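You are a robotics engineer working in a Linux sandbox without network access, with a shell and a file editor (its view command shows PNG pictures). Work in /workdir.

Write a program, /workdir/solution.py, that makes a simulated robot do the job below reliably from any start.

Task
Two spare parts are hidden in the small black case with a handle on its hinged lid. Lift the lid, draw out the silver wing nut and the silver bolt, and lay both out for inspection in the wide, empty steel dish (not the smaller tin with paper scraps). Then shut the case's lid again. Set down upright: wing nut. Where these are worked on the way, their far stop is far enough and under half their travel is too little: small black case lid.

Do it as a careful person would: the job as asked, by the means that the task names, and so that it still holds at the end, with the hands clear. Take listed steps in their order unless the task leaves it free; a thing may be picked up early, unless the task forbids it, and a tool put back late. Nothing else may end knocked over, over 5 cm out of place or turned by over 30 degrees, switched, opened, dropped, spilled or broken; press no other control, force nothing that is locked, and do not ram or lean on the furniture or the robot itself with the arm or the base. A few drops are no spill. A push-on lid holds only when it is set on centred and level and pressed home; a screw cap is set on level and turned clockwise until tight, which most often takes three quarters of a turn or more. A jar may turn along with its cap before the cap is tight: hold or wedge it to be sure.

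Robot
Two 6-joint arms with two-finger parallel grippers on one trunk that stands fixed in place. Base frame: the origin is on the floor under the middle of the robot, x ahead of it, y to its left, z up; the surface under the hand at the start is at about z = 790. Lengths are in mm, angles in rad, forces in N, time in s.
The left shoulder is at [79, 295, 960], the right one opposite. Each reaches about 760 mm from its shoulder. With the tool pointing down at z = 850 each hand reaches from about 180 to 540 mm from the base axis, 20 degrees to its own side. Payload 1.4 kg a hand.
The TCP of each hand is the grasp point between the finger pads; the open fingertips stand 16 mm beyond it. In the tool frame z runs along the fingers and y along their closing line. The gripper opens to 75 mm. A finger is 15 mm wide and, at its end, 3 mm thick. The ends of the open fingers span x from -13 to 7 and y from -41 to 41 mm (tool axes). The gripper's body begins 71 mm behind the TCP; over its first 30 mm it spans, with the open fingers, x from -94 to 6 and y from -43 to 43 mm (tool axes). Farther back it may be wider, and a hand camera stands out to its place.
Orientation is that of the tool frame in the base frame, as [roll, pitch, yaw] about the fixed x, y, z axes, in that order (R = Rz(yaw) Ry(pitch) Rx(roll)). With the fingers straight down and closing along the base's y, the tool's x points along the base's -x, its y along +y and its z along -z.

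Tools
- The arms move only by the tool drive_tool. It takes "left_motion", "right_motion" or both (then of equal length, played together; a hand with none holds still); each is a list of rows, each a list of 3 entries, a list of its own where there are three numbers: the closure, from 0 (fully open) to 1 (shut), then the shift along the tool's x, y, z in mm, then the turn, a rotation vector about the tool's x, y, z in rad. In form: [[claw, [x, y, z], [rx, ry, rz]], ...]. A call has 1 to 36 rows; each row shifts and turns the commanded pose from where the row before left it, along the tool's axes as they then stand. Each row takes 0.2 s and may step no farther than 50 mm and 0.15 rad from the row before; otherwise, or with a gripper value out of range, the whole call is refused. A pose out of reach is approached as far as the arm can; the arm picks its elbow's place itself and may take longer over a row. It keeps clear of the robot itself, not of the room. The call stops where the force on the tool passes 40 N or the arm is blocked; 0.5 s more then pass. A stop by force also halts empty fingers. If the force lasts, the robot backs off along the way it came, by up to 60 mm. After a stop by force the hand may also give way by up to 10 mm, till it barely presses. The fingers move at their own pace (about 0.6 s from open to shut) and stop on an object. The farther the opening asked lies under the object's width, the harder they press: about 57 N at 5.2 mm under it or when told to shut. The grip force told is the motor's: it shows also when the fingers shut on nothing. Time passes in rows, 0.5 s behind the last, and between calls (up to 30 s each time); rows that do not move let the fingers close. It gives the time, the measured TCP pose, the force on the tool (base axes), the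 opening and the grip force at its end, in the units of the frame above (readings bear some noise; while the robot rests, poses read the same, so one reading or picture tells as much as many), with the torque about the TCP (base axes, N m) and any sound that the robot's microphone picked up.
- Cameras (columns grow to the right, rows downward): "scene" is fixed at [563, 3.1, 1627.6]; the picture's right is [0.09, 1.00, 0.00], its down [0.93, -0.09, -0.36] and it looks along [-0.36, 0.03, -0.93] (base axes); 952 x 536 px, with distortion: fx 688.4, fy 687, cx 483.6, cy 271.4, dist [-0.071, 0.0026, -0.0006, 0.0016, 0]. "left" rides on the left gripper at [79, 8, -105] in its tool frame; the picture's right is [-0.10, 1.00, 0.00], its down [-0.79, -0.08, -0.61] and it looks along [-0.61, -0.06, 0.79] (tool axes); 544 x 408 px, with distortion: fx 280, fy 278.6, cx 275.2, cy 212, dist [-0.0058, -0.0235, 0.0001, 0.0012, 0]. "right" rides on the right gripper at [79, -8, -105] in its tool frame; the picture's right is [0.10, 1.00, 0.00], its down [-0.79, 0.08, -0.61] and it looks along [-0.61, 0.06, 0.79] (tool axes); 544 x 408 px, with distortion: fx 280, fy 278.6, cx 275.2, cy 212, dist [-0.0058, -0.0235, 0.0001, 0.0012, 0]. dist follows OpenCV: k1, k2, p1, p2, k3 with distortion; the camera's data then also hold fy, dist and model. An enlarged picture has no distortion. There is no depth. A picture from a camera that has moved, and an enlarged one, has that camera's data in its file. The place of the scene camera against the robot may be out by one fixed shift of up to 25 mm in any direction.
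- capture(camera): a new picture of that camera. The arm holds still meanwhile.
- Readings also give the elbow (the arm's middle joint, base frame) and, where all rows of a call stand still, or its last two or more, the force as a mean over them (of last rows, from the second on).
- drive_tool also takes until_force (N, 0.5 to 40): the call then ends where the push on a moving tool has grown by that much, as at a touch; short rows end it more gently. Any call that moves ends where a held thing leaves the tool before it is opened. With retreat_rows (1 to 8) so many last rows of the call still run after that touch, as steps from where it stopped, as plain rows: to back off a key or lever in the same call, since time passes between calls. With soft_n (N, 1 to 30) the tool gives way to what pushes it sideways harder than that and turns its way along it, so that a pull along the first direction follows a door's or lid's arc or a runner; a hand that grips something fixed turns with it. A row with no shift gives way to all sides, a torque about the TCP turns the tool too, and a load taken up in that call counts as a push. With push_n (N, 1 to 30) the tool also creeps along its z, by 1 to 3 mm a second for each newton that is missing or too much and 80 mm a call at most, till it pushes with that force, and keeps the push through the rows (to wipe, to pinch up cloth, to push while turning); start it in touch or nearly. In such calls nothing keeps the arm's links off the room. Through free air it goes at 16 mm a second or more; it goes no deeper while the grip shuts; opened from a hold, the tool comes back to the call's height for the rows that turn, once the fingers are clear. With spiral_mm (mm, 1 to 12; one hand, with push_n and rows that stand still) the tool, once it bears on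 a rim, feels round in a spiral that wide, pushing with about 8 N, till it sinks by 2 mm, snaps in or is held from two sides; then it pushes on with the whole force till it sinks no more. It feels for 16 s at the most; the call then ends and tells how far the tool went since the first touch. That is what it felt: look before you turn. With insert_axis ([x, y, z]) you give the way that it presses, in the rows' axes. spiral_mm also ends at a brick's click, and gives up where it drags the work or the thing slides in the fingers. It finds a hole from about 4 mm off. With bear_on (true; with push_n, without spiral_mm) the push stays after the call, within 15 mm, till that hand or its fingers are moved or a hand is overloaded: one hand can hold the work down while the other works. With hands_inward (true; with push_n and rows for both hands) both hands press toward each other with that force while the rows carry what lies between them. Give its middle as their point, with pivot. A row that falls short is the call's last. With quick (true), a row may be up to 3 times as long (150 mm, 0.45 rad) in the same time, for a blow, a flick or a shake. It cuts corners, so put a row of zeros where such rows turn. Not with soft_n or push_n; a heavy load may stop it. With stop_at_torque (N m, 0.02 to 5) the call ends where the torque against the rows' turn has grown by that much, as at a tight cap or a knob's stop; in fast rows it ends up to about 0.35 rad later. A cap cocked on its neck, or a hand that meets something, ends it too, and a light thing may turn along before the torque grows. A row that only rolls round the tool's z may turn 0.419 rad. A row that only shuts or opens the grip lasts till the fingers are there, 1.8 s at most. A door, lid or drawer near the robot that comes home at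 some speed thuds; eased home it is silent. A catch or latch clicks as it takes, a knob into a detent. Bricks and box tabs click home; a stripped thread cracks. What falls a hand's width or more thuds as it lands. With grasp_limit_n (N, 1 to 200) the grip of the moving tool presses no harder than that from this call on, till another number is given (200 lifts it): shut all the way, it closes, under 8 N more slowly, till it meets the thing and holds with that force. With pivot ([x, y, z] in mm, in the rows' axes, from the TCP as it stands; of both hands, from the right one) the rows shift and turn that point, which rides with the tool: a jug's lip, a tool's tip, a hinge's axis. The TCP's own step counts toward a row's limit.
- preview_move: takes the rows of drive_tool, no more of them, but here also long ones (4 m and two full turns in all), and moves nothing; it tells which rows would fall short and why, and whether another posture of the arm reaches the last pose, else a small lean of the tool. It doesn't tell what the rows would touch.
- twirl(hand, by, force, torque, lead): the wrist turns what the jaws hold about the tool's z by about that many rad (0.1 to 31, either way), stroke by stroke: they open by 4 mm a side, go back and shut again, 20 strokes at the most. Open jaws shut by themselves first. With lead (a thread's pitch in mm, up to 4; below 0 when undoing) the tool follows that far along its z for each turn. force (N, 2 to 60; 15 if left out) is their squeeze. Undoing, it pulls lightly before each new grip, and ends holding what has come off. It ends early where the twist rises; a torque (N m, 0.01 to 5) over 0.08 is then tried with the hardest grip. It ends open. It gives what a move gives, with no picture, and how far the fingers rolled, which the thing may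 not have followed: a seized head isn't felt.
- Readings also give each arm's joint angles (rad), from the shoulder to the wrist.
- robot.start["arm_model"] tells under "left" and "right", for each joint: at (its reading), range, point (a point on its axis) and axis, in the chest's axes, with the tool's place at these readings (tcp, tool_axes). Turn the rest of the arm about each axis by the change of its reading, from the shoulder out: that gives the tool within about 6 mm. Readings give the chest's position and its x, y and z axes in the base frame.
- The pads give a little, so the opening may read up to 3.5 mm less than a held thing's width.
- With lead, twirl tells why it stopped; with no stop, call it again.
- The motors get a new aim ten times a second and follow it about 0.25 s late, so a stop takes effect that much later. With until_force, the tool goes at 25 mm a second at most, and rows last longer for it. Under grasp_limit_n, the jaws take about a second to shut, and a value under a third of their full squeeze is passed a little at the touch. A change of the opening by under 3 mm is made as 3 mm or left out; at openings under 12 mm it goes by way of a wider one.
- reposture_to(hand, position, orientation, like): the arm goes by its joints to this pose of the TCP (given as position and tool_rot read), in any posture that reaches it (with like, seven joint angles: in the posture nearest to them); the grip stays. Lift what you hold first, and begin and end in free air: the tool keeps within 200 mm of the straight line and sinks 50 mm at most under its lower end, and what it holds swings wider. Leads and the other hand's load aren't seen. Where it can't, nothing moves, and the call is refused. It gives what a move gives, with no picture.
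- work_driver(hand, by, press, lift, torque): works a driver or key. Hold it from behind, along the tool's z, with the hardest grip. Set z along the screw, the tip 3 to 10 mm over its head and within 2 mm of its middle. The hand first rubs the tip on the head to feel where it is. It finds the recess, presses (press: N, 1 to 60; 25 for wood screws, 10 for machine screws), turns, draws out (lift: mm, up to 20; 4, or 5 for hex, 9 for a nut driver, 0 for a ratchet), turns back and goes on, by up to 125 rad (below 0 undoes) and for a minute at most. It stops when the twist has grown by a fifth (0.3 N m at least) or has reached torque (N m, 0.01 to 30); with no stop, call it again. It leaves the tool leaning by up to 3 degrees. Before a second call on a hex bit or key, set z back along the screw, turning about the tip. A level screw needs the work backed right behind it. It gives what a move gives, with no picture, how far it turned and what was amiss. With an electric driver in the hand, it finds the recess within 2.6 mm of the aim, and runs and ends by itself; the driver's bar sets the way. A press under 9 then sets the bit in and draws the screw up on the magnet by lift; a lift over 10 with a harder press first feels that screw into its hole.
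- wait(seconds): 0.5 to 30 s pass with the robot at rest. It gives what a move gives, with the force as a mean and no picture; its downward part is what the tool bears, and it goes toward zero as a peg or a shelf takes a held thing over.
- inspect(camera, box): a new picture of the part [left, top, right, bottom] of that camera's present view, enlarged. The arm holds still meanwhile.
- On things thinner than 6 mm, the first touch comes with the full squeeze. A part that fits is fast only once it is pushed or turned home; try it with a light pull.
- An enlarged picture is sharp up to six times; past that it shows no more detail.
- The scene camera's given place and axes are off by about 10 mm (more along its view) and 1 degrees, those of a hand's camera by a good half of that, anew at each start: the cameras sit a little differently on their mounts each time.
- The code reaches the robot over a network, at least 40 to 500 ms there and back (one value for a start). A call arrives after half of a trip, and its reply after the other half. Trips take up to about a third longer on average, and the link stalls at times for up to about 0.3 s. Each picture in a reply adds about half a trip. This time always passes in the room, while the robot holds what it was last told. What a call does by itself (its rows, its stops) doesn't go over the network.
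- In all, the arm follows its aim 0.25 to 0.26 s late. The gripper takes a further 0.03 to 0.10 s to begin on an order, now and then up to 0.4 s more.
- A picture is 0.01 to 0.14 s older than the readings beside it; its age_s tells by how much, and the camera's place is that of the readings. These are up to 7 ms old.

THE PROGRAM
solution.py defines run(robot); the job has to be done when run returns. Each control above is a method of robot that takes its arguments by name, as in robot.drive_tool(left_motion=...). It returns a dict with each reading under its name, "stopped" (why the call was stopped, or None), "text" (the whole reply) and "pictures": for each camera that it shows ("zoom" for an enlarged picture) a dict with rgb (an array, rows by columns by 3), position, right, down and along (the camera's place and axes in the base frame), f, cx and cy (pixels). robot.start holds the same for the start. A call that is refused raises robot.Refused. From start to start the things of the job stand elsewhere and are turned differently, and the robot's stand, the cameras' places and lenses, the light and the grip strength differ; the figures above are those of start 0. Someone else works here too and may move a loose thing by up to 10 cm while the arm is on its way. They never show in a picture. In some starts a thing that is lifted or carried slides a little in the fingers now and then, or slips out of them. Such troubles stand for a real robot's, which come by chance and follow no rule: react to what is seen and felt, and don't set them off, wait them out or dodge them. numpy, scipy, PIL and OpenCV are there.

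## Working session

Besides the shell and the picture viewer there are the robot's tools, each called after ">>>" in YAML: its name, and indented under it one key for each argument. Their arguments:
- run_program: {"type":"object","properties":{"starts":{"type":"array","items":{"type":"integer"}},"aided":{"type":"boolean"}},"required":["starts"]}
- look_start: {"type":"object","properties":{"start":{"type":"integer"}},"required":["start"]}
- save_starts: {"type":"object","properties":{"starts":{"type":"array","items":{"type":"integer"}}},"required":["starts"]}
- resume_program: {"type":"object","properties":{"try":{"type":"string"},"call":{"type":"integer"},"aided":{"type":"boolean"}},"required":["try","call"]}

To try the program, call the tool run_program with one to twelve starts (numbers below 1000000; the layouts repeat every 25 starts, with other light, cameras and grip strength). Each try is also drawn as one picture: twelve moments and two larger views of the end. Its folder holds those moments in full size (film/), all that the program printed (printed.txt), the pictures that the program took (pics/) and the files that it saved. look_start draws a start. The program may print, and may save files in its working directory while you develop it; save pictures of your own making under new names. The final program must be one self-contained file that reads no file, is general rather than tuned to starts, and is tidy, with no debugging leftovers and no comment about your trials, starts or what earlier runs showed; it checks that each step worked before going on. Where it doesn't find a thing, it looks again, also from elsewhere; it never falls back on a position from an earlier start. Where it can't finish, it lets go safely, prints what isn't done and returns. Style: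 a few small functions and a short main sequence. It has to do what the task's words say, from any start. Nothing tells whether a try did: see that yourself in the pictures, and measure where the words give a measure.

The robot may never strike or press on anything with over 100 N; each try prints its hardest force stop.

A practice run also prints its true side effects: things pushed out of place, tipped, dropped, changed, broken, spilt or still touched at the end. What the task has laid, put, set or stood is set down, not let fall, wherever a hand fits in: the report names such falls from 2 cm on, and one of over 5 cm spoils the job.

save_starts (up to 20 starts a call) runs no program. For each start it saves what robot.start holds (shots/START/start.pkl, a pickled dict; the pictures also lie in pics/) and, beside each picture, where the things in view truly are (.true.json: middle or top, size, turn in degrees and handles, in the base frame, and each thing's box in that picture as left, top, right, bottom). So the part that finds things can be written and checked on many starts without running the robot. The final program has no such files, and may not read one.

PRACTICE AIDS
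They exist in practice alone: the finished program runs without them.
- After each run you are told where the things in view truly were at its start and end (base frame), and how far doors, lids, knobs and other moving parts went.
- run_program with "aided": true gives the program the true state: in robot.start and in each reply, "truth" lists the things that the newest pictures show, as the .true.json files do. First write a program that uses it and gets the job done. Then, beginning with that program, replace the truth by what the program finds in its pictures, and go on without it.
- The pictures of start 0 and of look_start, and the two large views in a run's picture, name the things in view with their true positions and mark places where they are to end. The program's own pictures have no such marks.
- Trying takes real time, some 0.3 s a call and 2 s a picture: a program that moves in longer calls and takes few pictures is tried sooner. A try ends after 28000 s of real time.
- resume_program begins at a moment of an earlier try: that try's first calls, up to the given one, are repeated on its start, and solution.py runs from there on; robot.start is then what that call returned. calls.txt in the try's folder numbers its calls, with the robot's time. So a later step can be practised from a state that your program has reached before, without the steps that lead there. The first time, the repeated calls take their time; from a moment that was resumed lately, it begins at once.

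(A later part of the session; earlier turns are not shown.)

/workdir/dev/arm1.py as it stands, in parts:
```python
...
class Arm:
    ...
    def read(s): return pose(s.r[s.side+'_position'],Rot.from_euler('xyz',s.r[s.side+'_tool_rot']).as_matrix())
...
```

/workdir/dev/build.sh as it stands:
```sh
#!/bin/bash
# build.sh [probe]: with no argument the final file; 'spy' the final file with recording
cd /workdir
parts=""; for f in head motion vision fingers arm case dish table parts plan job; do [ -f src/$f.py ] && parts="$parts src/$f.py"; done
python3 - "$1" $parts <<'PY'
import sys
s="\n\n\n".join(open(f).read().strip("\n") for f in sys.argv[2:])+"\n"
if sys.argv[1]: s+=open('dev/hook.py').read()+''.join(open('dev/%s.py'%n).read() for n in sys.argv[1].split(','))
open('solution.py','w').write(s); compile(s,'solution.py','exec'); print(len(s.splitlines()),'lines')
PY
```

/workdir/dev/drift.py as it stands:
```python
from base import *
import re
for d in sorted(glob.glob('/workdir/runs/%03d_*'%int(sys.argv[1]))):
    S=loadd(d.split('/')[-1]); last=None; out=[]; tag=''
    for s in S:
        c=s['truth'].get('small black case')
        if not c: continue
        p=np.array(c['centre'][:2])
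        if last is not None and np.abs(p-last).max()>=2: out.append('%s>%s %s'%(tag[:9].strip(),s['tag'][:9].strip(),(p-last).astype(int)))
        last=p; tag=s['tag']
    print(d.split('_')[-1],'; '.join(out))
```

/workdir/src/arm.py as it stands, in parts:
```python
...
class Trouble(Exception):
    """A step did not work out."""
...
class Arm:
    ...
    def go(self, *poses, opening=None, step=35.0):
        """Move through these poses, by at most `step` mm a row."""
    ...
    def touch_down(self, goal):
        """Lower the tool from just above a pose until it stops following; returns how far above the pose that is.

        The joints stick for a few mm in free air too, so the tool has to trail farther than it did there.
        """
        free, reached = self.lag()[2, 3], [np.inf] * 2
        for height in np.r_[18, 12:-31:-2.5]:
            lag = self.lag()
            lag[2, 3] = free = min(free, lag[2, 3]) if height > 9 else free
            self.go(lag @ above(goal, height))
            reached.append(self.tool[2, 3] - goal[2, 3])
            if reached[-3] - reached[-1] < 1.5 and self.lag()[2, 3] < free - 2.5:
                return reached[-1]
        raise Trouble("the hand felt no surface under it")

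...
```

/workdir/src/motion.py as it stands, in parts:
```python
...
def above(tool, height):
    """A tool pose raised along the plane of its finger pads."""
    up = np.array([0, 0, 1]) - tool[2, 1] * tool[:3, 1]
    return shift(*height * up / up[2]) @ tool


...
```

```bash
cd /workdir && dev/build.sh spy && cat dev/spy.py dev/hook.py dev/drop.py
```

```text
1633 lines
_find=find_part
def find_part(view,part,ground,reach,depth=2.0,rest=None):
    out=_find(view,part,ground,reach,depth,rest)
    with open('finds.pkl','ab') as f: pickle.dump(dict(call=SPY[0].n,clear=np.packbits(view.clear>.5),part=part.name,ground=ground,reach=reach,depth=depth,rest=rest,out=out),f)
    return out
_read=read_case
def read_case(view,frame,*a,**k):
    out=_read(view,frame,*a,**k)
    if a: return out
    with open('reads.pkl','ab') as f: pickle.dump(dict(call=SPY[0].n,frame=frame,k={a:[list(x) for x in b] if a=='lids' else b for a,b in k.items()},out=tuple(out)),f)
    return out
SPY=[]
_run=run
def run(robot):
    spy=Spy(robot); SPY.append(spy)
    def wrap(name):
        f=getattr(Job,name)
        def g(s,*a,**k):
            spy.tag=name+' '+' '.join(x.name for x in a if isinstance(x,Part))+' '.join(x.part.name for x in a if isinstance(x,Move)); print('>',spy.tag,'call',spy.n); t=time.process_time()
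            try: return f(s,*a,**k)
            finally:
                if 'handle' in name or 'swing' in name: print('   lidtruth',spy.truth.get('small black case lid',{}).get('now'),spy.truth.get('small black case',{}).get('centre'))
                if name in('pick','place'): print('   truth',[(n,x['centre'],x.get('yaw'),x.get('tilt'),x.get('foot_top_z')) for n,x in spy.truth.items() if n in('wing nut','bolt')])
        setattr(Job,name,g)
    for n in 'survey raise_by_handle lower_by_handle swing_by_edge pick place view_case view_dish locate review'.split(): wrap(n)
    import sys,traceback
    out=sys.stdout; sys.stdout=open('log.txt','w',buffering=1)
    try: _run(spy)
    except Exception: traceback.print_exc(file=sys.stdout)
    print('cpu',round(time.process_time())); sys.stdout=out
    print(''.join([l for l in open('log.txt') if 'Trouble:' in l or 'Error' in l or 'heard' in l or 'cpu' in l or 'one' in l[:8] or l[:4] in ('DROP','LOCA')]))
_touch=Arm.touch_down
def _t(s,goal):
    seq=[]; go=s.go
    def g(*a,**k): go(*a,**k); seq.append('%.1f/%.1f(%.0f)'%(s.aim[2,3]-goal[2,3],s.tool[2,3]-goal[2,3],s.robot.last[s.side+'_force'][2]))
    s.go=g
    try: return _touch(s,goal)
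    finally: del s.go; print('  descent',' '.join(seq))
Arm.touch_down=_t

# ---- development hooks
import pickle, time
np.set_printoptions(precision=1, suppress=True, linewidth=170)
class Spy:
    def __init__(s, robot):
        s.robot=robot; s.start=robot.start; s.Refused=robot.Refused; s.truth={}; s.n=0; s.keep(robot.start); s.tag=''
    def keep(s, r):
        s.last=r
        for x in r.get('truth') or []: s.truth[x['name']]=x
    def __getattr__(s, k):
        f=getattr(s.robot,k)
        def g(**kw):
            r=f(**kw); s.n+=1; s.keep(r)
            if r.get('stopped') and 'as much as was asked' not in r['stopped']: print('   [call %d stopped: %s]'%(s.n,r['stopped']))
            if 'heard' in r['text']: print('   [call %d %s]'%(s.n,r['text'][r['text'].index('heard'):][:60].strip()))
            if k in('capture','inspect') and kw['camera']=='scene': record(s,'scene',list(r['pictures'].values())[0])
            return r
        return g
def record(spy,cam,pic,**kw):
    with open('shots.pkl','ab') as f: pickle.dump(dict(cam=cam,pic=pic,truth=dict(spy.truth),call=spy.n,tag=spy.tag,**kw),f)
_view=Arm.view
def _v(s,picture):
    record(s.robot,s.side,picture,tool=s.tool,aim=s.aim,opening=s.opening,mount=s.mount)
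    return _view(s,picture)
Arm.view=_v
def show(T): return '%s rot %s'%(T[:3,3],np.degrees(rotvec(T[:3,:3])))
_go=Arm.go
def _g(s,*a,**k):
    _go(s,*a,**k); d=(s.aim-s.tool)[:3,3]; r=np.degrees(np.linalg.norm(rotvec(s.aim[:3,:3].T@s.tool[:3,:3])))
    if np.linalg.norm(d)>17 or r>5: print('   [call %d LAG %s %s rot %.1f at %s q %s]'%(s.robot.n,s.side,d,r,s.tool[:3,3],s.robot.last[s.side+'_joint angles']))
Arm.go=_g
# practice harness: lets each part fall once on its way
import os
START=int(os.getcwd().split('start')[-1].split('/')[0]) if 'start' in os.getcwd() else int(time.time())
RNG=np.random.default_rng(START); JOB=[]
DROPS={p:[RNG.choice(['lift','travel'],p=[.35,.65]),RNG.uniform(.15,1)] for p in PARTS}
_init=Job.__init__
def _i(s,r): _init(s,r); JOB.append(s); print('DROPS',START,[(p.name,d) for p,d in DROPS.items()])
Job.__init__=_i
_go2=Arm.go
def _g2(s,*poses,**k):
    import sys
    L=JOB and JOB[0].load; caller=sys._getframe(1).f_code.co_name
    if L and L.arm is s and L.part in DROPS and caller=={'lift':'pick','travel':'move'}[DROPS[L.part][0]]:
        kind,f=DROPS.pop(L.part); path=through([s.aim,*poses],5); f=f if kind=='travel' else .4+.6*f
        _go2(s,*path[:max(2,int(f*len(path)))][1::3],**k); _go2(s,opening=s.opening+9); _go2(s,opening=0)
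        print('DROPPED',L.part.name,kind,round(f,2),s.tool[:3,3]); raise Trouble('dropped')
    _go2(s,*poses,**k)
Arm.go=_g2
_loc=Job.locate
def _l(s,part):
    try: _loc(s,part)
    finally:
        x=s.robot.truth.get(part.name,{}); c=s.robot.truth.get('small black case',{}); y=s.bench.parts.get(part)
        print('LOCATED',part.name,y and (s.bench.holder(y.spot),(y.spot-s.bench.case)[:3,3],round(heading(y.spot)),y.rest),'truth',np.subtract(x.get('centre',0),c.get('centre',0)),x.get('yaw'),x.get('tilt'))
Job.locate=_l
```

>>> run_program:
  starts: [57,7,60,53,62]
  aided: true

```text
start 57: the program ran to its end; ended at 235 s after 171 calls; force stops 0; side effects: none; picture: runs/035_start57/film.png
truly, at the start (base frame, mm): small black case lid middle [451.0, 100.0, 835.0], turned to -0.0 degrees (shut 0.0, open 100.0); screw dish top [435.0, -217.0, 804.0], turned -121.0 degrees; small black case middle [450.0, 100.0, 808.0], turned -90.0 degrees; steel parts dish middle [435.0, -217.0, 811.0], turned -121.0 degrees; short white plate middle [615.0, 330.0, 795.0], turned 1.0 degrees; batch card middle [615.0, 40.0, 791.0], turned -87.0 degrees; liner paper wad middle [610.0, -241.0, 801.0]
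truly, at the end (base frame, mm): small black case lid middle [454.0, 101.0, 835.0], turned to -0.0 degrees (shut 0.0, open 100.0); wing nut middle [435.0, -195.0, 814.0], turned -160.0 degrees; screw dish top [435.0, -217.0, 804.0], turned -121.0 degrees; bolt middle [433.0, -240.0, 813.0], turned 179.0 degrees; steel parts dish middle [435.0, -217.0, 811.0], turned -121.0 degrees; small black case middle [453.0, 101.0, 808.0], turned -90.0 degrees
truly, parts that move: small black case lid turns from 0 (shut) to 100 (open) degrees: -0 at the start, -0 to 100 on the way, -0 at the end
Done.
cpu 73

start 7: the program ran to its end; ended at 368 s after 214 calls; force stops 0; side effects: none; picture: runs/035_start7/film.png
truly, at the start (base frame, mm): small black case lid middle [451.0, 100.0, 835.0], turned to -0.0 degrees (shut 0.0, open 100.0); screw dish top [435.0, -217.0, 804.0], turned -121.0 degrees; small black case middle [450.0, 100.0, 808.0], turned -90.0 degrees; steel parts dish middle [435.0, -217.0, 811.0], turned -121.0 degrees; short white plate middle [615.0, 330.0, 795.0], turned 1.0 degrees; batch card middle [615.0, 40.0, 791.0], turned -87.0 degrees; liner paper wad middle [610.0, -241.0, 801.0]
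truly, at the end (base frame, mm): small black case lid middle [452.0, 104.0, 835.0], turned to -0.0 degrees (shut 0.0, open 100.0); wing nut middle [439.0, -192.0, 814.0], turned -159.0 degrees; screw dish top [435.0, -217.0, 804.0], turned -121.0 degrees; bolt middle [430.0, -238.0, 813.0], turned -1.0 degrees; steel parts dish middle [435.0, -217.0, 811.0], turned -121.0 degrees; small black case middle [452.0, 104.0, 808.0], turned -87.0 degrees; short white plate middle [615.0, 330.0, 795.0], turned 1.0 degrees
truly, parts that move: small black case lid turns from 0 (shut) to 100 (open) degrees: -0 at the start, -0 to 100 on the way, -0 at the end
Trouble: the fingers did not shut on the wing nut.
   [call 203 heard: thud]
Done.
cpu 84

start 60: the program ran to its end; ended at 176 s after 138 calls; force stops 0; side effects: none; picture: runs/035_start60/film.png
truly, at the start (base frame, mm): small black case lid middle [401.0, 150.0, 835.0], turned to -0.0 degrees (shut 0.0, open 100.0); screw dish top [366.0, -109.0, 804.0], turned 158.0 degrees; steel parts dish middle [366.0, -109.0, 811.0], turned 158.0 degrees; small black case middle [400.0, 150.0, 808.0], turned -90.0 degrees; short white plate middle [565.0, 380.0, 795.0], turned 1.0 degrees; liner paper wad middle [560.0, -191.0, 801.0]; batch card middle [565.0, 90.0, 791.0], turned -87.0 degrees; scrap tin middle [580.0, -200.0, 820.0], turned -90.0 degrees; liner paper wad middle [578.0, -220.0, 803.0]; liner paper wad middle [599.0, -193.0, 799.0]
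truly, at the end (base frame, mm): small black case lid middle [405.0, 150.0, 835.0], turned to -0.0 degrees (shut 0.0, open 100.0); wing nut middle [347.0, -89.0, 814.0], turned -61.0 degrees; screw dish top [366.0, -109.0, 804.0], turned 158.0 degrees; bolt middle [391.0, -102.0, 813.0], turned -62.0 degrees; small black case middle [404.0, 150.0, 808.0], turned -89.0 degrees; steel parts dish middle [366.0, -109.0, 811.0], turned 158.0 degrees; short white plate middle [565.0, 380.0, 795.0], turned 1.0 degrees
truly, parts that move: small black case lid turns from 0 (shut) to 100 (open) degrees: -0 at the start, -0 to 100 on the way, -0 at the end; start button slides from 0 (shut) to 5 (open) mm: -0 at the start, -0 to -0 on the way, -0 at the end
Done.
cpu 23

start 53: the program ran to its end; ended at 228 s after 177 calls; force stops 0; side effects: none; picture: runs/035_start53/film.png
truly, at the start (base frame, mm): small black case lid middle [451.0, 100.0, 835.0], turned to -0.0 degrees (shut 0.0, open 100.0); screw dish top [415.0, -115.0, 804.0], turned 88.0 degrees; steel parts dish middle [415.0, -115.0, 811.0], turned 88.0 degrees; small black case middle [450.0, 100.0, 808.0], turned -90.0 degrees; short white plate middle [615.0, 330.0, 795.0], turned 1.0 degrees; liner paper wad middle [610.0, -241.0, 801.0]; scrap tin middle [630.0, -250.0, 820.0], turned -90.0 degrees; batch card middle [615.0, 40.0, 791.0], turned -87.0 degrees; liner paper wad middle [628.0, -270.0, 803.0]; liner paper wad middle [649.0, -243.0, 799.0]
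truly, at the end (base frame, mm): small black case lid middle [458.0, 99.0, 835.0], turned to -0.0 degrees (shut 0.0, open 100.0); wing nut middle [394.0, -98.0, 814.0], turned -58.0 degrees; screw dish top [415.0, -115.0, 804.0], turned 88.0 degrees; bolt middle [394.0, -142.0, 811.0], turned -40.0 degrees; steel parts dish middle [415.0, -115.0, 811.0], turned 88.0 degrees; short white plate middle [615.0, 330.0, 795.0], turned 1.0 degrees; small black case middle [458.0, 99.0, 808.0], turned -88.0 degrees
truly, parts that move: small black case lid turns from 0 (shut) to 100 (open) degrees: -0 at the start, -0 to 100 on the way, -0 at the end
Trouble: the bolt is not where it was.
Trouble: the left arm was stopped: stopped in row 6 (left hand): the held thing left the tool; the commanded pose is now the measured one.
   [call 166 heard: thud]
Done.
cpu 38

start 62: the program ran to its end; ended at 182 s after 131 calls; force stops 0; side effects: none; picture: runs/035_start62/film.png
truly, at the start (base frame, mm): small black case lid middle [451.0, 150.0, 835.0], turned to -0.0 degrees (shut 0.0, open 100.0); screw dish top [377.0, -75.0, 804.0], turned 12.0 degrees; steel parts dish middle [377.0, -75.0, 811.0], turned 12.0 degrees; small black case middle [450.0, 150.0, 808.0], turned -90.0 degrees; short white plate middle [615.0, 380.0, 795.0], turned 1.0 degrees; batch card middle [615.0, 90.0, 791.0], turned -87.0 degrees; liner paper wad middle [610.0, -191.0, 801.0]; scrap tin middle [630.0, -200.0, 820.0], turned -90.0 degrees; liner paper wad middle [628.0, -220.0, 803.0]; liner paper wad middle [649.0, -193.0, 799.0]
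truly, at the end (base frame, mm): small black case lid middle [455.0, 149.0, 835.0], turned to -0.0 degrees (shut 0.0, open 100.0); wing nut middle [355.0, -76.0, 814.0], turned -61.0 degrees; screw dish top [377.0, -75.0, 804.0], turned 12.0 degrees; bolt middle [371.0, -40.0, 813.0], turned 178.0 degrees
truly, parts that move: small black case lid turns from 0 (shut) to 100 (open) degrees: -0 at the start, -0 to 100 on the way, -0 at the end
Done.
cpu 24
```

```bash
cd /workdir && grep -v "^  table" runs/035_start7/log.txt | cut -c1-260; echo; cd dev; python3 drift.py 35
```

```text
> survey  call 0
> locate wing nut call 3
> view_case  call 3
  case left 0.99 0 [ 28.3 -35.9  15.8]
  case left 1.0 0 [ 1.  -3.6 -1.4]
> raise_by_handle  call 7
  case left 0.99 0 [-14.7   3.7  16.8]
  case left 0.98 53 [-1.6  2.7  0.9]
   lidtruth 74.5 [453.0, 99.0, 808.0]
> swing_by_edge  call 17
  case left 0.84 76 [ 7.5 -0.3  2.1]
   lidtruth 100.0 [453.0, 99.0, 808.0]
> view_case  call 22
  case left 0.95 101 [-2.5 -2.  -2.1]
  part bolt case 32 None 0.43 [419.7  54.4 794.3] 177 0
  part bolt case 32 None 0.68 [437.2 141.3 793.3] 90 0
  part bolt case 14 None 0.74 [437.1 141.4 793.6] 90 0
  part wing nut case 32 None 0.82 [435.6  76.6 795.5] 89 0
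  part wing nut case 32 None 0.49 [403.3 173.1 788. ] -131 1
  part wing nut case 14 None 0.82 [435.8  76.6 795.7] 89 0
grasp wing nut right (0, 0, 5) [-171.7   14.9 -177.9] [ 415.6 -180.2] 0
> view_dish  call 30
  dish right 0.92 [ 11.2 -18.4  -2.9]
grasp wing nut right (0, 0, 5) [-171.7   14.9 -177.9] [ 416.3 -180. ] 0
> pick wing nut call 33
  case right 0.69 101 [ 6.6 -3.4 -4.8]
  part wing nut case 24 0 0.72 [441.2  74.  795.2] 81 0
  part wing nut case 8 0 0.7 [445.9  75.8 795.3] 94 0
  descent 14.3/18.9(1) 7.4/11.7(0) 4.9/11.1(0) 2.4/10.5(2)
  touch 7.8 reading [-4.  -2.8 -9.5]
  part wing nut case 16 0 0.53 [445.6  69.3 802.8] 88 0
  miss -8.2 2.5
  descent 21.5/23.9(0) 9.6/17.3(2) 1.7/10.0(1) -0.8/7.3(3) -3.3/4.5(2) -5.8/1.8(1) -8.3/0.3(2) -10.8/0.1(2) -13.3/-0.1(4)
  touch -2.7 reading [-0.3 -0.9  0.3]
  part wing nut case 11 0 0.54 [446.5  72.7 800.2] 87 0
  miss 2.2 0.7
  grip 1.8
   truth [('bolt', [454.0, 130.0, 803.0], -89.0, 0, [794.0, 811.0]), ('wing nut', [460.0, 70.0, 804.0], -93.0, 0, [794.0, 813.0])]
Trouble: the fingers did not shut on the wing nut.
> survey  call 65
> locate wing nut call 67
> view_case  call 67
  case left 0.98 100 [ 3.4 -1.  -4.6]
  part bolt case 32 None 0.51 [436.2 124.5 793.6] 88 0
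  part bolt case 32 None 0.71 [436.6 144.4 793.1] 90 0
  part bolt case 14 None 0.78 [436.4 144.4 793.2] 90 0
  part wing nut case 32 None 0.83 [440.3  84.3 795.7] 84 0
  part wing nut case 32 None 0.49 [471.3 176.9 794.4] 130 1
  part wing nut case 14 None 0.83 [440.1  84.5 795.6] 84 0
grasp wing nut right (0, 0, 5) [-175.6   24.9 -178.1] [ 415.8 -224.2] 0
> view_dish  call 75
  dish right 0.94 [0.5 2.9 5.3]
grasp wing nut right (0, 0, 5) [-175.6   24.9 -178.1] [ 416.5 -180.1] 0
> pick wing nut call 78
  case right 0.8 101 [ 5.5 -7.3 -2. ]
  part wing nut case 24 0 0.79 [446.1  76.5 795.1] 82 0
  part wing nut case 8 0 0.61 [448.5  76.6 796.1] 87 0
  descent 15.9/21.2(1) 6.7/14.6(3) 1.6/7.3(1) -0.9/6.3(2) -3.4/3.7(2) -5.9/2.0(2) -8.4/1.6(2) -10.9/1.5(3)
  touch 0.1 reading [-0.4 -0.1 -1.4]
  part wing nut case 8 0 0.53 [450.   76.7 796.2] 86 0
  miss -0.1 -1.3
  grip 11.2
  lifted 11.2
   truth [('bolt', [454.0, 130.0, 803.0], -89.0, 0, [794.0, 811.0]), ('wing nut', [455.0, 68.0, 841.0], -92.0, 3, [831.0, 851.0])]
> place  call 99
  dish right 0.9 [ 4.1 -0.3 -1.2]
  descent 13.0/17.3(2) 7.0/11.4(2) 4.5/9.1(2) 2.0/6.8(1) -0.5/4.6(2) -3.0/3.8(3) -5.5/3.5(5)
  touched 3.5 [-3.5 -0.4 -2.5] 11.2
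  part wing nut dish 18 None 0.76 [ 423.3 -179.   804.3] -159 0
   truth [('bolt', [454.0, 130.0, 803.0], -89.0, 0, [794.0, 811.0]), ('wing nut', [439.0, -192.0, 814.0], -159.0, 0, [804.0, 823.0])]
grasp bolt left (3, 0, 6) [180.  -5. 180.] [380. -20.] 0
> pick bolt call 114
  case left 0.96 100 [-14.7  18.7 -10. ]
  part bolt case 24 0 0.73 [429.5 155.8 792.9] 92 0
  part bolt case 8 0 0.74 [424.1 159.2 794.3] 89 0
   [call 133 LAG left [ -9.2   8.7 -12.7] rot 3.2 at [425.6 160.1 819.6] q [0.276, 0.613, 0.0, 1.716, 0.693, 1.45, 1.834]]
  descent 19.4/20.8(2) 10.6/16.1(2) 4.0/10.8(2) 1.5/9.8(2) -1.0/9.2(4) -3.5/9.2(4)
  touch 8.4 reading [ 3.6 -2.5 -8.8]
  part bolt case 16 0 0.66 [421.9 155.5 802.6] 89 0
  miss -1.1 4.7
  grip 8.6
  lifted 8.6
   truth [('bolt', [441.0, 139.0, 844.0], -89.0, 4, [834.0, 854.0]), ('wing nut', [439.0, -192.0, 814.0], -159.0, 0, [804.0, 823.0])]
> place  call 137
  descent 13.0/17.8(1) 7.0/13.5(3) 3.1/13.0(3) 0.6/12.3(4)
  touched 12.3 [  2.3   0.3 -12.1] 8.3
  part bolt table 18 None 0.67 [379.2 -23.2 792.9] -161 0
   truth [('bolt', [418.0, -30.0, 799.0], 21.0, 0, [790.0, 807.0]), ('wing nut', [439.0, -192.0, 814.0], -159.0, 0, [804.0, 823.0])]
grasp bolt right (3, 0, 6) [180.   5.  -0.] [ 421.2 -224.5] 0
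> pick bolt call 149
  part bolt table 24 0 0.46 [404.8 -19.5 791.9] -155 0
  part bolt table 8 0 0.54 [408.7 -21.3 792.7] -161 0
  descent 15.8/20.4(1) 7.5/14.4(2) 2.6/8.7(2) 0.1/5.3(1) -2.4/3.3(3) -4.9/3.4(2) -7.4/3.4(3)
  touch 3.3 reading [ 1.2 -0.6 -3.5]
  part bolt table 11 0 0.52 [408.1 -20.1 795.9] -158 0
  miss 1.4 1.8
  grip 8.3
  lifted 8.3
   truth [('bolt', [417.0, -32.0, 843.0], 18.0, 2, [834.0, 853.0]), ('wing nut', [439.0, -192.0, 814.0], -159.0, 0, [804.0, 823.0])]
> place  call 169
  dish right 0.93 [-2.2  0.5  7.1]
  descent 18.0/22.5(2) 7.5/11.1(1) 5.0/7.3(1) 2.5/3.7(1) 0.0/1.7(0) -2.5/1.7(2) -5.0/1.5(3) -7.5/1.5(4)
  touched 1.5 [-0.7  0.1 -1.5] 8.3
  part bolt dish 18 None 0.59 [ 414.2 -224.5  802.3] 180 0
   truth [('bolt', [430.0, -238.0, 813.0], -1.0, 0, [804.0, 821.0]), ('wing nut', [439.0, -192.0, 814.0], -159.0, 0, [804.0, 823.0])]
> review  call 185
> view_dish  call 185
  dish right 0.95 [-2.3  0.7 -2.9]
  part wing nut dish 14 None 0.73 [ 419.6 -175.9  804.7] -159 0
  part bolt dish 14 None 0.59 [ 411.7 -221.9  802.8] -178 0
> view_case  call 189
  case left 0.95 100 [ 4.7 -6.7 12. ]
> swing_by_edge  call 192
  case left 1.0 101 [ 4.7  3.8 -0.2]
   lidtruth 78.8 [451.0, 104.0, 808.0]
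> view_case  call 197
  case left 0.98 81 [-5.2 -5.8  1.1]
> lower_by_handle  call 199
   [call 203 heard: thud]
   lidtruth -0.0 [452.0, 104.0, 808.0]
> view_case  call 206
  case left 1.0 0 [0.4 0.3 2.3]
> review  call 208
> view_dish  call 208
  dish right 0.96 [-0.7 -1.  -0.5]
  part wing nut dish 14 None 0.72 [ 418.6 -176.4  805.6] -159 0
  part bolt dish 14 None 0.58 [ 411.3 -222.5  802.6] -179 0
Done.
cpu 84

start53 pick bolt>pick bolt [ 3 -1]; view_case>view_case [2 0]
start57 raise_by_>swing_by_ [ 2 -1]
start60 raise_by_>swing_by_ [2 0]
start62 view_case>view_case [ 2 -1]
start7 raise_by_>swing_by_ [ 3 -1]; pick bolt>place [-3  3]
```

```bash
cd /workdir && grep -h "descent\|touch" runs/035_start{57,60,53,62}/log.txt | cut -c1-260
```

```text
  descent 12.8/20.5(2) 4.3/11.7(2) 1.8/10.5(2) -0.7/5.9(2) -3.2/3.9(1) -5.7/3.9(0) -8.2/3.7(3)
  touch 1.3 reading [-0.9  0.3 -3.7]
  descent 13.0/17.6(1) 7.0/11.2(0) 4.5/8.9(1) 2.0/6.8(3) -0.5/3.5(2) -3.0/3.1(3) -5.5/3.0(5)
  touched 3.0 [-0.6  0.2 -3. ] 11.5
  descent 17.9/26.6(0) 3.2/12.6(2) 0.1/8.5(1) -2.4/6.4(1) -4.9/4.8(2) -7.4/4.8(2) -9.9/4.9(3)
  touch 0.9 reading [-3.4 -2.2 -3.5]
  descent 13.6/17.7(1) 7.6/12.2(2) 4.9/9.7(1) 2.4/6.8(2) -0.1/5.3(1) -2.6/2.3(2) -5.1/2.1(2) -7.6/1.5(3)
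  touched 1.5 [-2.1  0.8 -0.7] 8.1
  descent 11.3/18.5(1) 4.9/11.4(1) 2.4/9.7(1) -0.1/6.6(1) -2.6/4.1(2) -5.1/2.8(2) -7.6/3.1(4)
  touch 2.9 reading [-1.   0.5 -3. ]
  descent 14.2/18.3(1) 7.9/12.3(1) 5.1/9.8(1) 2.6/6.9(1) 0.1/4.6(1) -2.4/2.8(0) -4.9/2.5(3) -7.4/2.1(4)
  touched 2.1 [-0.2  0.5 -2.1] 8.4
  descent 16.8/22.0(2) 6.8/11.2(2) 4.3/7.7(1) 1.8/5.2(1) -0.7/1.6(2) -3.2/0.2(4) -5.7/-0.0(3) -8.2/-0.2(3)
  touch -1.5 reading [ 0.3 -0.6  0.1]
  descent 20.6/27.3(2) 5.3/8.9(1) 2.8/8.8(2) 0.3/6.5(1) -2.2/4.5(2) -4.7/1.6(2) -7.2/0.9(3) -9.7/0.6(5)
  touched 0.6 [-0.4 -0.4 -0.5] 11.6
  descent 16.9/19.3(2) 9.6/14.1(2) 5.1/9.1(1) 2.6/7.3(2) 0.1/4.5(2) -2.4/1.7(2) -4.9/0.4(1) -7.4/-0.0(4) -9.9/-0.4(5)
  touch -1.7 reading [ 0.2 -0.1  0.4]
  descent 12.8/18.3(2) 6.5/12.1(1) 3.8/7.7(0) 1.3/4.5(0) -1.2/0.7(0) -3.7/0.0(-1) -6.2/0.1(4) -8.7/-0.1(4)
  touched -0.1 [-2.3  0.1  0.9] 8.2
  descent 20.3/22.3(1) 10.0/16.5(1) 2.9/8.9(2) 0.4/6.1(1) -2.1/4.3(2) -4.6/1.5(3) -7.1/-1.3(2) -9.6/-1.6(3) -12.1/-1.6(5)
  touch -2.9 reading [ 1.1 -0.3  1.2]
  descent 24.3/22.5(1) 13.8/12.8(1) 10.5/12.3(1) 8.0/12.4(1)
  touched 12.4 [ -7.1  -0.5 -10.3] 11.4
  descent 17.5/19.4(0) 10.0/12.5(1) 7.0/11.6(2) 4.5/7.5(0) 2.0/6.3(3) -0.5/4.4(1) -3.0/1.9(1) -5.5/-0.3(3) -8.0/-0.4(3) -10.5/-0.4(4)
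  touch -0.5 reading [ 0.3 -0.3  0.2]
  descent 12.7/19.9(2) 4.8/10.8(2) 2.3/8.0(1) -0.2/6.2(2) -2.7/2.1(2) -5.2/1.5(2) -7.7/1.1(4) -10.2/0.8(4)
  touch -1.6 reading [-0.7  1.8 -0.2]
  descent 21.5/22.0(0) 11.5/12.4(1) 8.6/8.3(-1) 6.1/7.6(0) 3.6/7.5(1)
  touched 7.5 [-4.  -0.2 -6.4] 8.4
  descent 16.4/19.4(1) 9.0/14.7(2) 3.8/7.2(0) 1.3/5.5(1) -1.2/3.7(3) -3.7/0.8(4) -6.2/0.8(2) -8.7/0.6(4)
  touch -0.8 reading [-0.1 -0.2 -0.6]
  descent 10.5/16.1(1) 4.5/9.1(2) 2.0/7.1(2) -0.5/5.4(1) -3.0/3.2(2) -5.5/2.3(2) -8.0/2.0(5)
  touched 2.0 [-1.5  0.1 -1.7] 11.4
  descent 12.9/16.1(0) 6.9/9.7(-0) 4.4/8.7(2) 1.9/4.2(1) -0.6/4.0(1) -3.1/2.9(2) -5.6/2.7(4)
  touch 2.6 reading [-0.1 -0.3 -2.8]
  descent 16.6/19.5(1) 9.1/14.6(1) 4.1/6.8(0) 1.6/5.4(-1) -0.9/2.3(-0) -3.4/-0.0(-1) -5.9/-0.2(2) -8.4/-0.2(3)
  touched -0.2 [-0.   0.1  0.2] 8.4
```

```bash
cd /workdir && python3 - <<'E'
p='src/arm.py'; s=open(p).read()
old=s[s.index('        The joints stick for a few mm'):s.index('        raise Trouble("the hand felt no surface')]
new='''        The joints stick for a few mm in free air too, so the tool has to trail farther than it did there,
        and a stop well above the pose has to last longer.
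        """
        free, reached = self.lag()[2, 3], [np.inf] * 4
        for height in np.r_[18, 12:-31:-2.5]:
            lag = self.lag()
            lag[2, 3] = free = min(free, lag[2, 3]) if height > 9 else free
            self.go(lag @ above(goal, height))
            reached.append(self.tool[2, 3] - goal[2, 3])
            steps, slip = (2, 1.5) if reached[-1] < 4.5 else (4, 2.5)
            if reached[-1 - steps] - reached[-1] < slip and self.lag()[2, 3] < free - 2.5:
                return reached[-1]
'''
open(p,'w').write(s.replace(old,new))
E
dev/build.sh spy,drop; cat src/parts.py src/table.py
```

```text
1660 lines
# ---------------------------------------------------------------- the two parts

# Where the fingers shut on a lying part: at a point, closing along y after a turn by yaw, with their
# tips on the floor or `rise` mm above it. `slack` is how far they may miss the point along the pads,
# and `rest` is the way of lying that the part has once it is squeezed.
Hold = namedtuple("Hold", "point yaw rise width opening slack cost rest")


class Part:
    """A spare part: convex bodies and lines in its own frame, and the ways in which it can lie.

    The frame's origin is under its middle as it stands, x runs along its length and z up.
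    """

    def __init__(self, name, bodies, faces, rests, holds, clear_match, thread=None):
        self.name, self.bodies, self.faces, self.points = name, bodies, faces, np.vstack(bodies)
        self.rests, self.holds, self.clear_match, self.thread = rests, holds, clear_match, thread
        self.radius = np.abs(self.points[:, 0]).max()

    def lines(self, view, frame):
        """Points on its visible edges, in its own frame, and their normals in the picture."""
        gap = 1.5 * view.scale(frame[:3, 3])
        hulls = [cv2.convexHull(view.project(apply(frame, body)).astype(np.float32)) for body in self.bodies]
        found = []
        for body, hull in zip(self.bodies, hulls):
            points, normals = outline(view, apply(frame, body), gap)
            free = [all(cv2.pointPolygonTest(other, tuple(p), False) < 0 for other in hulls if other is not hull)
                    for p in view.project(points)]
            found.append((points[free], normals[free]))
        eye = apply(inv(frame), view.camera[:3, 3])
        for ring, facing in self.faces:
            if facing * eye[2] > 0.3 * np.linalg.norm(eye):
                found.append(along_line(view, apply(frame, ring), gap * 0.7))
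        points, normals = (np.vstack(column) for column in zip(*found))
        return apply(inv(frame), points), normals


def wing(side):
    shape = [(6.6, 3.3), (13.8, 9), (17, 13), (18.4, 15.8), (18, 18), (15, 19), (12.5, 17.6), (5.3, 9.5)]
    return np.array([[side * x, y, z] for x, z in shape for y in (-1.3, 1.3)])


def lying_rod(radius, ends, corners):
    """A rod along x that lies, head and tip, on a level surface."""
    rod = np.vstack([circle(radius, end, corners)[:, [2, 0, 1]] for end in ends])
    return apply(shift(z=6.8) @ turn("y", -3.5), rod)


UPRIGHT, FLAT, WINGS_DOWN, ON_ONE_WING = range(4)
BY_HUB_FACES = Hold((0, 0, 6), 0, 0, 13, 30, 3, 0, FLAT)
NUT = Part(
    "wing nut", bodies=[np.vstack([circle(7.7, 0, 20), circle(6, 9.3, 20)]), wing(1), wing(-1)],
    faces=[(circle(3.9, 9.3), 1), (circle(5.9, 9.3), 1), (circle(3.9, 0), -1), (circle(7.6, 0), -1)],
    rests=[np.eye(4)] + [shift(z=z) @ turn(axis, angle) @ shift(z=-5)
                         for z, axis, angle in ((6, "x", -90), (7.5, "x", -114), (9, "y", 50))],
    holds=[[Hold((0, 0, 5), 0, 0, 13, 30, 3.5, 0, UPRIGHT)]
           + [Hold((x, 0, 14), 0, 9, 2.6, 15, 4, 2, UPRIGHT) for x in (-14, 14)],
           [Hold((0, 10, 6), 90, 0, 38, 50, 2.5, 0, FLAT), BY_HUB_FACES._replace(cost=1)],
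           [BY_HUB_FACES, Hold((0, 9.5, 3), 90, 0, 38, 50, 2.5, 6, WINGS_DOWN)],
           [Hold((-2, 0, 24), 0, 19, 2.6, 18, 5, 0, ON_ONE_WING)]],
    clear_match=0.47)
BOLT = Part(
    "bolt", bodies=[lying_rod(4.7, (-28.4, 21.6), 20), lying_rod(9.6, (21.6, 28.2), 6)], faces=[],
    rests=[np.eye(4)],
    holds=[[Hold((3, 0, 6), 0, 0, 10, 27, 9, 0, UPRIGHT), Hold((-10, 0, 6), 0, 0, 10, 27, 8, 1.2, UPRIGHT),
            Hold((0, 0, 6), 90, 0, 58, 72, 3.5, 2.5, UPRIGHT)]],
    clear_match=0.5, thread=apply(shift(z=6.8) @ turn("y", -3.5), [[x, 0, 0] for x in np.linspace(-26, 19, 24)]))


def part_scores(view, fields, part, frame, moves):
    """How well a part matches the picture at a pose, after each of several moves in the base frame."""
    def match(field, points, normals):
        pixels = view.project(apply(moves @ frame, points))
        return agreement(field, pixels, normals).sum(-1) / np.maximum(sample(view.clear, pixels).sum(-1), 0.75 * len(points))

    score = match(fields[0], *part.lines(view, frame))
    if part.thread is None:
        return score
    line = view.project(apply(frame, part.thread))
    way = np.tile((line[-1] - line[0]) / np.linalg.norm(line[-1] - line[0]), (len(line), 1))
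    return 0.62 * score + 0.38 * match(fields[1], part.thread, way)


def find_part(view, part, ground, reach, depth=2.0, rest=None):
    """The part's best match on a level surface around the origin of `ground`: pose, way of lying, score.

    With a way of lying given, `ground` is about where and how the part is expected.
    Else the rarer ways of lying need a better match.
    """
    mm = view.scale(ground[:3, 3])
    thread = edge_field(view, 0, mm, 0.02, detail=0.25 * mm)
    coarse, fine = ([edge_field(view, blur * mm, spread * mm), thread] for blur, spread in ((0.6, 1.0), (0.5, 0.3)))
    grid = np.mgrid[-reach:reach + 1:2, -reach:reach + 1:2, 0:1].reshape(3, -1).T
    moves = twists(np.c_[grid @ ground[:3, :3].T, 0 * grid])
    ways = product(range(len(part.rests)), range(0, 360, 10)) if rest is None else product([rest], range(-24, 25, 8))
    doubt, tries = 0.02 * (rest is None), []
    for rest, yaw in ways:
        scores = part_scores(view, coarse, part, ground @ turn("z", yaw) @ part.rests[rest], moves)
        tries.append((scores.max() - doubt * rest, moves[scores.argmax()] @ ground @ turn("z", yaw), rest))
    fits = []
    for _, spot, rest in sorted(tries, key=lambda t: -t[0])[:10]:
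        sight = spot[:3, 3] - view.camera[:3, 3]
        sight = inv(spot)[:3, :3] @ sight / abs(sight @ spot[:3, 2])

        def moved(rows):
            return spot @ twists(np.c_[rows[:, :2], 0 * rows[:, :3], rows[:, 2]] + np.outer(rows[:, 3], np.r_[sight, 0, 0, 0]))

        def score(rows):
            return part_scores(view, fine, part, spot @ part.rests[rest], moved(rows) @ inv(spot)) - 0.01 * (rows[:, 3] / depth) ** 2

        v, best = climb(score, np.zeros(4), [1, 1, 0.05, depth])
        fits.append((best - doubt * rest, moved(v[None])[0], rest))
    best, spot, rest = max(fits, key=lambda f: f[0])
    return spot, rest, best
# ---------------------------------------------------------------- the table

GRID = np.mgrid[160:720:2, -520:520:2].transpose(1, 2, 0).astype(float)


def table_edges(view):
    """How steeply the brightness changes at each cell of the table; unseen cells count as edges."""
    grey, seen = view.from_above(np.eye(4), GRID[:, 0, 0], GRID[0, :, 1], TABLE)
    return np.where(seen, np.hypot(*np.gradient(cv2.GaussianBlur(np.log(grey + 20), (0, 0), 1.0))), 1.0)


def free_spots(edges, case, dish):
    """Plain places on the table beside the case and the dish, no nearer to the robot than these stand."""
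    room = 2 * cv2.distanceTransform((edges < 0.045).astype(np.uint8), cv2.DIST_L2, 5)
    (case_x, case_y), (dish_x, dish_y) = case[:2, 3], dish[:2, 3]
    low = min(case_x - 40, dish_x - FLOOR_RADIUS) + 25, min(dish_y, case_y - 190)
    high = max(case_x, dish_x) + 40, max(dish_y, case_y + 190)
    good = (room > 34) & ((GRID > low) & (GRID < high)).all(-1)
    return GRID[::10, ::10][good[::10, ::10]]


def new_things(before, edges):
    """Places on the table where edges have appeared, the clearest first."""
    fresh = np.clip(edges - cv2.dilate(before, np.ones((3, 3))) - 0.03, 0, 0.08) * (edges < 1)
    mass, places = cv2.GaussianBlur(fresh, (0, 0), 5), []
    while mass.max() > 0.002 and len(places) < 4:
        x, y = GRID[np.unravel_index(mass.argmax(), mass.shape)]
        mass[np.linalg.norm(GRID - (x, y), axis=-1) < 40] = 0
        places.append(shift(x, y, TABLE))
    return places
```

>>> run_program:
  starts: [33,61,62,54]
  aided: true

```text
start 33: the program ran to its end; ended at 1669 s after 1171 calls; force stops 0; side effects: wing nut tipped; picture: runs/036_start33/film.png
truly, at the start (base frame, mm): small black case lid middle [401.0, 100.0, 835.0], turned to -0.0 degrees (shut 0.0, open 100.0); screw dish top [320.0, -167.0, 804.0], turned 153.0 degrees; steel parts dish middle [320.0, -167.0, 811.0], turned 153.0 degrees; small black case middle [400.0, 100.0, 808.0], turned -90.0 degrees; short white plate middle [565.0, 330.0, 795.0], turned 1.0 degrees; batch card middle [565.0, 40.0, 791.0], turned -87.0 degrees; scrap tin middle [580.0, -250.0, 820.0], turned -90.0 degrees
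truly, at the end (base frame, mm): small black case lid middle [458.0, 100.0, 865.0], turned to 100.0 degrees (shut 0.0, open 100.0); wing nut middle [282.0, -30.0, 796.0], turned 123.0 degrees; screw dish top [320.0, -167.0, 804.0], turned 153.0 degrees; bolt middle [401.0, 130.0, 803.0], turned -90.0 degrees; steel parts dish middle [320.0, -167.0, 811.0], turned 153.0 degrees; short white plate middle [565.0, 330.0, 795.0], turned 1.0 degrees
truly, parts that move: small black case lid turns from 0 (shut) to 100 (open) degrees: -0 at the start, -0 to 100 on the way, 100 at the end; start button slides from 0 (shut) to 5 (open) mm: -0 at the start, -0 to -0 on the way, -0 at the end; stop button slides from 0 (shut) to 5 (open) mm: -0 at the start, -0 to -0 on the way, -0 at the end; jog button slides from 0 (shut) to 5 (open) mm: -0 at the start, -0 to -0 on the way, -0 at the end
g nut ('case', array([ -1.9, -35. ,   4.1]), -93, 0) truth [  1. -35.  -4.] -90.0 0
Trouble: the wing nut has been moved.
DROPPED wing nut travel 0.63 [336.3 -75.9 869.6]
Trouble: dropped.
LOCATED wing nut ('table', array([ -38.1, -104.4,    2.5]), 140, 2) truth [ -34. -111.  -13.] 138.0 114
Trouble: the left arm does not reach [242. -74. 843.].
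Trouble: the fingers did not shut on the wing nut.
LOCATED wing nut ('table', array([-120.1, -127.2,    0.5]), 125, 1) truth [-119. -130.  -12.] 123.0 90
Trouble: the left arm does not reach [242. -76. 836.].
Trouble: the fingers did not shut on the wing nut.
LOCATED wing nut ('table', array([-118.6, -125.6,   -0.1]), 126, 1) truth [-119. -130.  -12.] 123.0 90
Trouble: the left arm does not reach [245. -74. 825.].
Trouble: the fingers did not shut on the wing nut.
Trouble: the fingers did not shut on the bolt.
LOCATED bolt ('case', array([ 2.1, 29.5,  5.2]), 87, 0) truth [ 0. 30. -5.] -90.0 0
Trouble: the fingers did not shut on the bolt.
LOCATED bolt ('case', array([ 1.5, 29.6,  5.3]), 86, 0) truth [ 0. 30. -5.] -90.0 0
Trouble: the fingers did not shut on the bolt.
LOCATED bolt ('case', array([ 1.9, 29.7,  5. ]), 86, 0) truth [ 0. 30. -5.] -90.0 0
Trouble: the fingers did not shut on the bolt.
LOCATED bolt ('case', array([ 1.5, 29.7,  5. ]), 86, 0) truth [ 0. 30. -5.] -90.0 0
Trouble: the fingers did not shut on the bolt.
LOCATED bolt ('case', array([ 1.8, 29.6,  4.8]), 86, 0) truth [ 0. 30. -5.] -90.0 0
Trouble: the fingers did not shut on the bolt.
LOCATED bolt ('case', array([ 1.4, 29.8,  5.2]), 86, 0) truth [ 0. 30. -5.] -90.0 0
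Trouble: the fingers did not shut on the bolt.
LOCATED bolt ('case', array([ 1.3, 29.7,  5.3]), 86, 0) truth [ 0. 30. -5.] -90.0 0
Trouble: the fingers did not shut on the bolt.
Trouble: the lid does not shut.
Trouble: the lid does not shut.
LOCATED wing nut ('table', array([-116.7, -128.1,   -0.3]), 126, 1) truth [-119. -130.  -12.] 123.0 90
Trouble: the left arm does not reach [241. -69. 803.].
Trouble: the fingers did not shut on the wing nut.
LOCATED bolt ('case', array([ 1.9, 29.5,  4.9]), 86, 0) truth [ 0. 30. -5.] -90.0 0
Trouble: the fingers did not shut on the bolt.
LOCATED bolt ('case', array([ 1.5, 29.6,  5.1]), 86, 0) truth [-1. 30. -5.] -90.0 0
Trouble: the fingers did not shut on the bolt.
Trouble: the lid does not shut.
Trouble: the lid does not shut.
Not done: the wing nut is not laid out in the dish; the bolt is not laid out in the dish; the lid is not shut.
cpu 371

start 61: the program ran to its end; ended at 278 s after 207 calls; force stops 0; side effects: none; picture: runs/036_start61/film.png
truly, at the start (base frame, mm): small black case lid middle [451.0, 100.0, 835.0], turned to -0.0 degrees (shut 0.0, open 100.0); screw dish top [414.0, -225.0, 804.0], turned 92.0 degrees; small black case middle [450.0, 100.0, 808.0], turned -90.0 degrees; steel parts dish middle [414.0, -225.0, 811.0], turned 92.0 degrees; batch card middle [615.0, 40.0, 791.0], turned -87.0 degrees; short white plate middle [615.0, 330.0, 795.0], turned 1.0 degrees; liner paper wad middle [610.0, -241.0, 801.0]
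truly, at the end (base frame, mm): small black case lid middle [454.0, 99.0, 835.0], turned to -0.0 degrees (shut 0.0, open 100.0); wing nut middle [412.0, -243.0, 814.0], turned -178.0 degrees; screw dish top [414.0, -225.0, 804.0], turned 92.0 degrees; bolt middle [409.0, -204.0, 813.0], turned 1.0 degrees; steel parts dish middle [414.0, -225.0, 811.0], turned 92.0 degrees
truly, parts that move: small black case lid turns from 0 (shut) to 100 (open) degrees: -0 at the start, -0 to 100 on the way, -0 at the end
DROPS 61 [('wing nut', [np.str_('travel'), 0.8061452754634265]), ('bolt', [np.str_('travel'), 0.7527816110595592])]
LOCATED wing nut ('case', array([ -1. , -35.6,   4. ]), 88, 0) truth [  0. -35.  -4.] -90.0 0
DROPPED wing nut travel 0.81 [ 408.3 -194.4  866.1]
Trouble: dropped.
LOCATED wing nut ('dish', array([ -35.9, -275.3,   14.3]), -160, 0) truth [ -37. -276.    6.] -159.0 0
DROPPED bolt travel 0.75 [395.6  23.2 871.3]
Trouble: dropped.
LOCATED bolt ('table', array([-120.5,  -16.3,   -4.8]), -79, 0) truth [-121.  -19.   -9.] 104.0 0
   [call 196 heard: thud]
Done.
cpu 49

start 62: the program ran to its end; ended at 277 s after 202 calls; force stops 0; side effects: none; picture: runs/036_start62/film.png
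truly, at the start (base frame, mm): small black case lid middle [451.0, 150.0, 835.0], turned to -0.0 degrees (shut 0.0, open 100.0); screw dish top [377.0, -75.0, 804.0], turned 12.0 degrees; steel parts dish middle [377.0, -75.0, 811.0], turned 12.0 degrees; small black case middle [450.0, 150.0, 808.0], turned -90.0 degrees; short white plate middle [615.0, 380.0, 795.0], turned 1.0 degrees; batch card middle [615.0, 90.0, 791.0], turned -87.0 degrees; liner paper wad middle [610.0, -191.0, 801.0]; scrap tin middle [630.0, -200.0, 820.0], turned -90.0 degrees; liner paper wad middle [628.0, -220.0, 803.0]; liner paper wad middle [649.0, -193.0, 799.0]
truly, at the end (base frame, mm): small black case lid middle [455.0, 149.0, 835.0], turned to -0.0 degrees (shut 0.0, open 100.0); wing nut middle [388.0, -93.0, 814.0], turned -156.0 degrees; screw dish top [377.0, -75.0, 804.0], turned 12.0 degrees; bolt middle [368.0, -52.0, 810.0], turned 177.0 degrees
truly, parts that move: small black case lid turns from 0 (shut) to 100 (open) degrees: -0 at the start, -0 to 100 on the way, -0 at the end
DROPS 62 [('wing nut', [np.str_('travel'), 0.7856073084129023]), ('bolt', [np.str_('travel'), 0.3946770298867528])]
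LOCATED wing nut ('case', array([  0.1, -35.5,   3.2]), 90, 0) truth [  0. -35.  -4.] -90.0 0
DROPPED wing nut travel 0.79 [401.2  -8.  869.7]
Trouble: dropped.
LOCATED wing nut ('dish', array([ -79.5, -175.5,   15.4]), -72, 0) truth [ -78. -173.    7.] -63.0 12
DROPPED bolt travel 0.39 [442.4 100.9 864.9]
Trouble: dropped.
LOCATED bolt ('case', array([ -7.2, -38.3,   1.3]), -74, 0) truth [ -7. -35.  -8.] 103.0 120
   [call 191 heard: thud]
Done.
cpu 39

start 54: the program ran to its end; ended at 365 s after 234 calls; force stops 0; side effects: none; picture: runs/036_start54/film.png
truly, at the start (base frame, mm): small black case lid middle [401.0, 100.0, 835.0], turned to -0.0 degrees (shut 0.0, open 100.0); screw dish top [417.0, -208.0, 804.0], turned -84.0 degrees; steel parts dish middle [417.0, -208.0, 811.0], turned -84.0 degrees; small black case middle [400.0, 100.0, 808.0], turned -90.0 degrees; batch card middle [565.0, 40.0, 791.0], turned -87.0 degrees; liner paper wad middle [560.0, -241.0, 801.0]; scrap tin middle [580.0, -250.0, 820.0], turned -90.0 degrees; liner paper wad middle [578.0, -270.0, 803.0]; liner paper wad middle [599.0, -243.0, 799.0]; short white plate middle [565.0, 330.0, 795.0], turned 1.0 degrees
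truly, at the end (base frame, mm): small black case lid middle [407.0, 102.0, 835.0], turned to -0.0 degrees (shut 0.0, open 100.0); wing nut middle [418.0, -185.0, 814.0], turned -155.0 degrees; screw dish top [417.0, -208.0, 804.0], turned -84.0 degrees; bolt middle [418.0, -229.0, 813.0], turned -178.0 degrees; steel parts dish middle [417.0, -208.0, 811.0], turned -84.0 degrees; short white plate middle [565.0, 330.0, 795.0], turned 1.0 degrees; small black case middle [406.0, 102.0, 808.0], turned -89.0 degrees
truly, parts that move: small black case lid turns from 0 (shut) to 100 (open) degrees: -0 at the start, -0 to 100 on the way, -0 at the end; start button slides from 0 (shut) to 5 (open) mm: -0 at the start, -0 to -0 on the way, -0 at the end; emergency stop knob slides from 0 (shut) to 7 (open) mm: 0 at the start, 0 to 0 on the way, 0 at the end
DROPS 54 [('wing nut', [np.str_('lift'), 0.5907929752505107]), ('bolt', [np.str_('lift'), 0.6408237533004629])]
LOCATED wing nut ('case', array([ -0. , -35.4,   4.7]), 89, 0) truth [  0. -35.  -4.] -90.0 0
DROPPED wing nut lift 0.75 [406.2  74.5 834.8]
Trouble: dropped.
LOCATED wing nut ('case', array([ -2.2, -40.7,   4.5]), -93, 0) truth [ -2. -41.  -4.] -92.0 0
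DROPPED bolt lift 0.78 [403.  142.5 836.5]
Trouble: dropped.
LOCATED bolt ('case', array([-7.6, 15.5,  4.1]), 97, 0) truth [-8. 16. -5.] -83.0 0
   [call 223 heard: thud]
Done.
cpu 47
```

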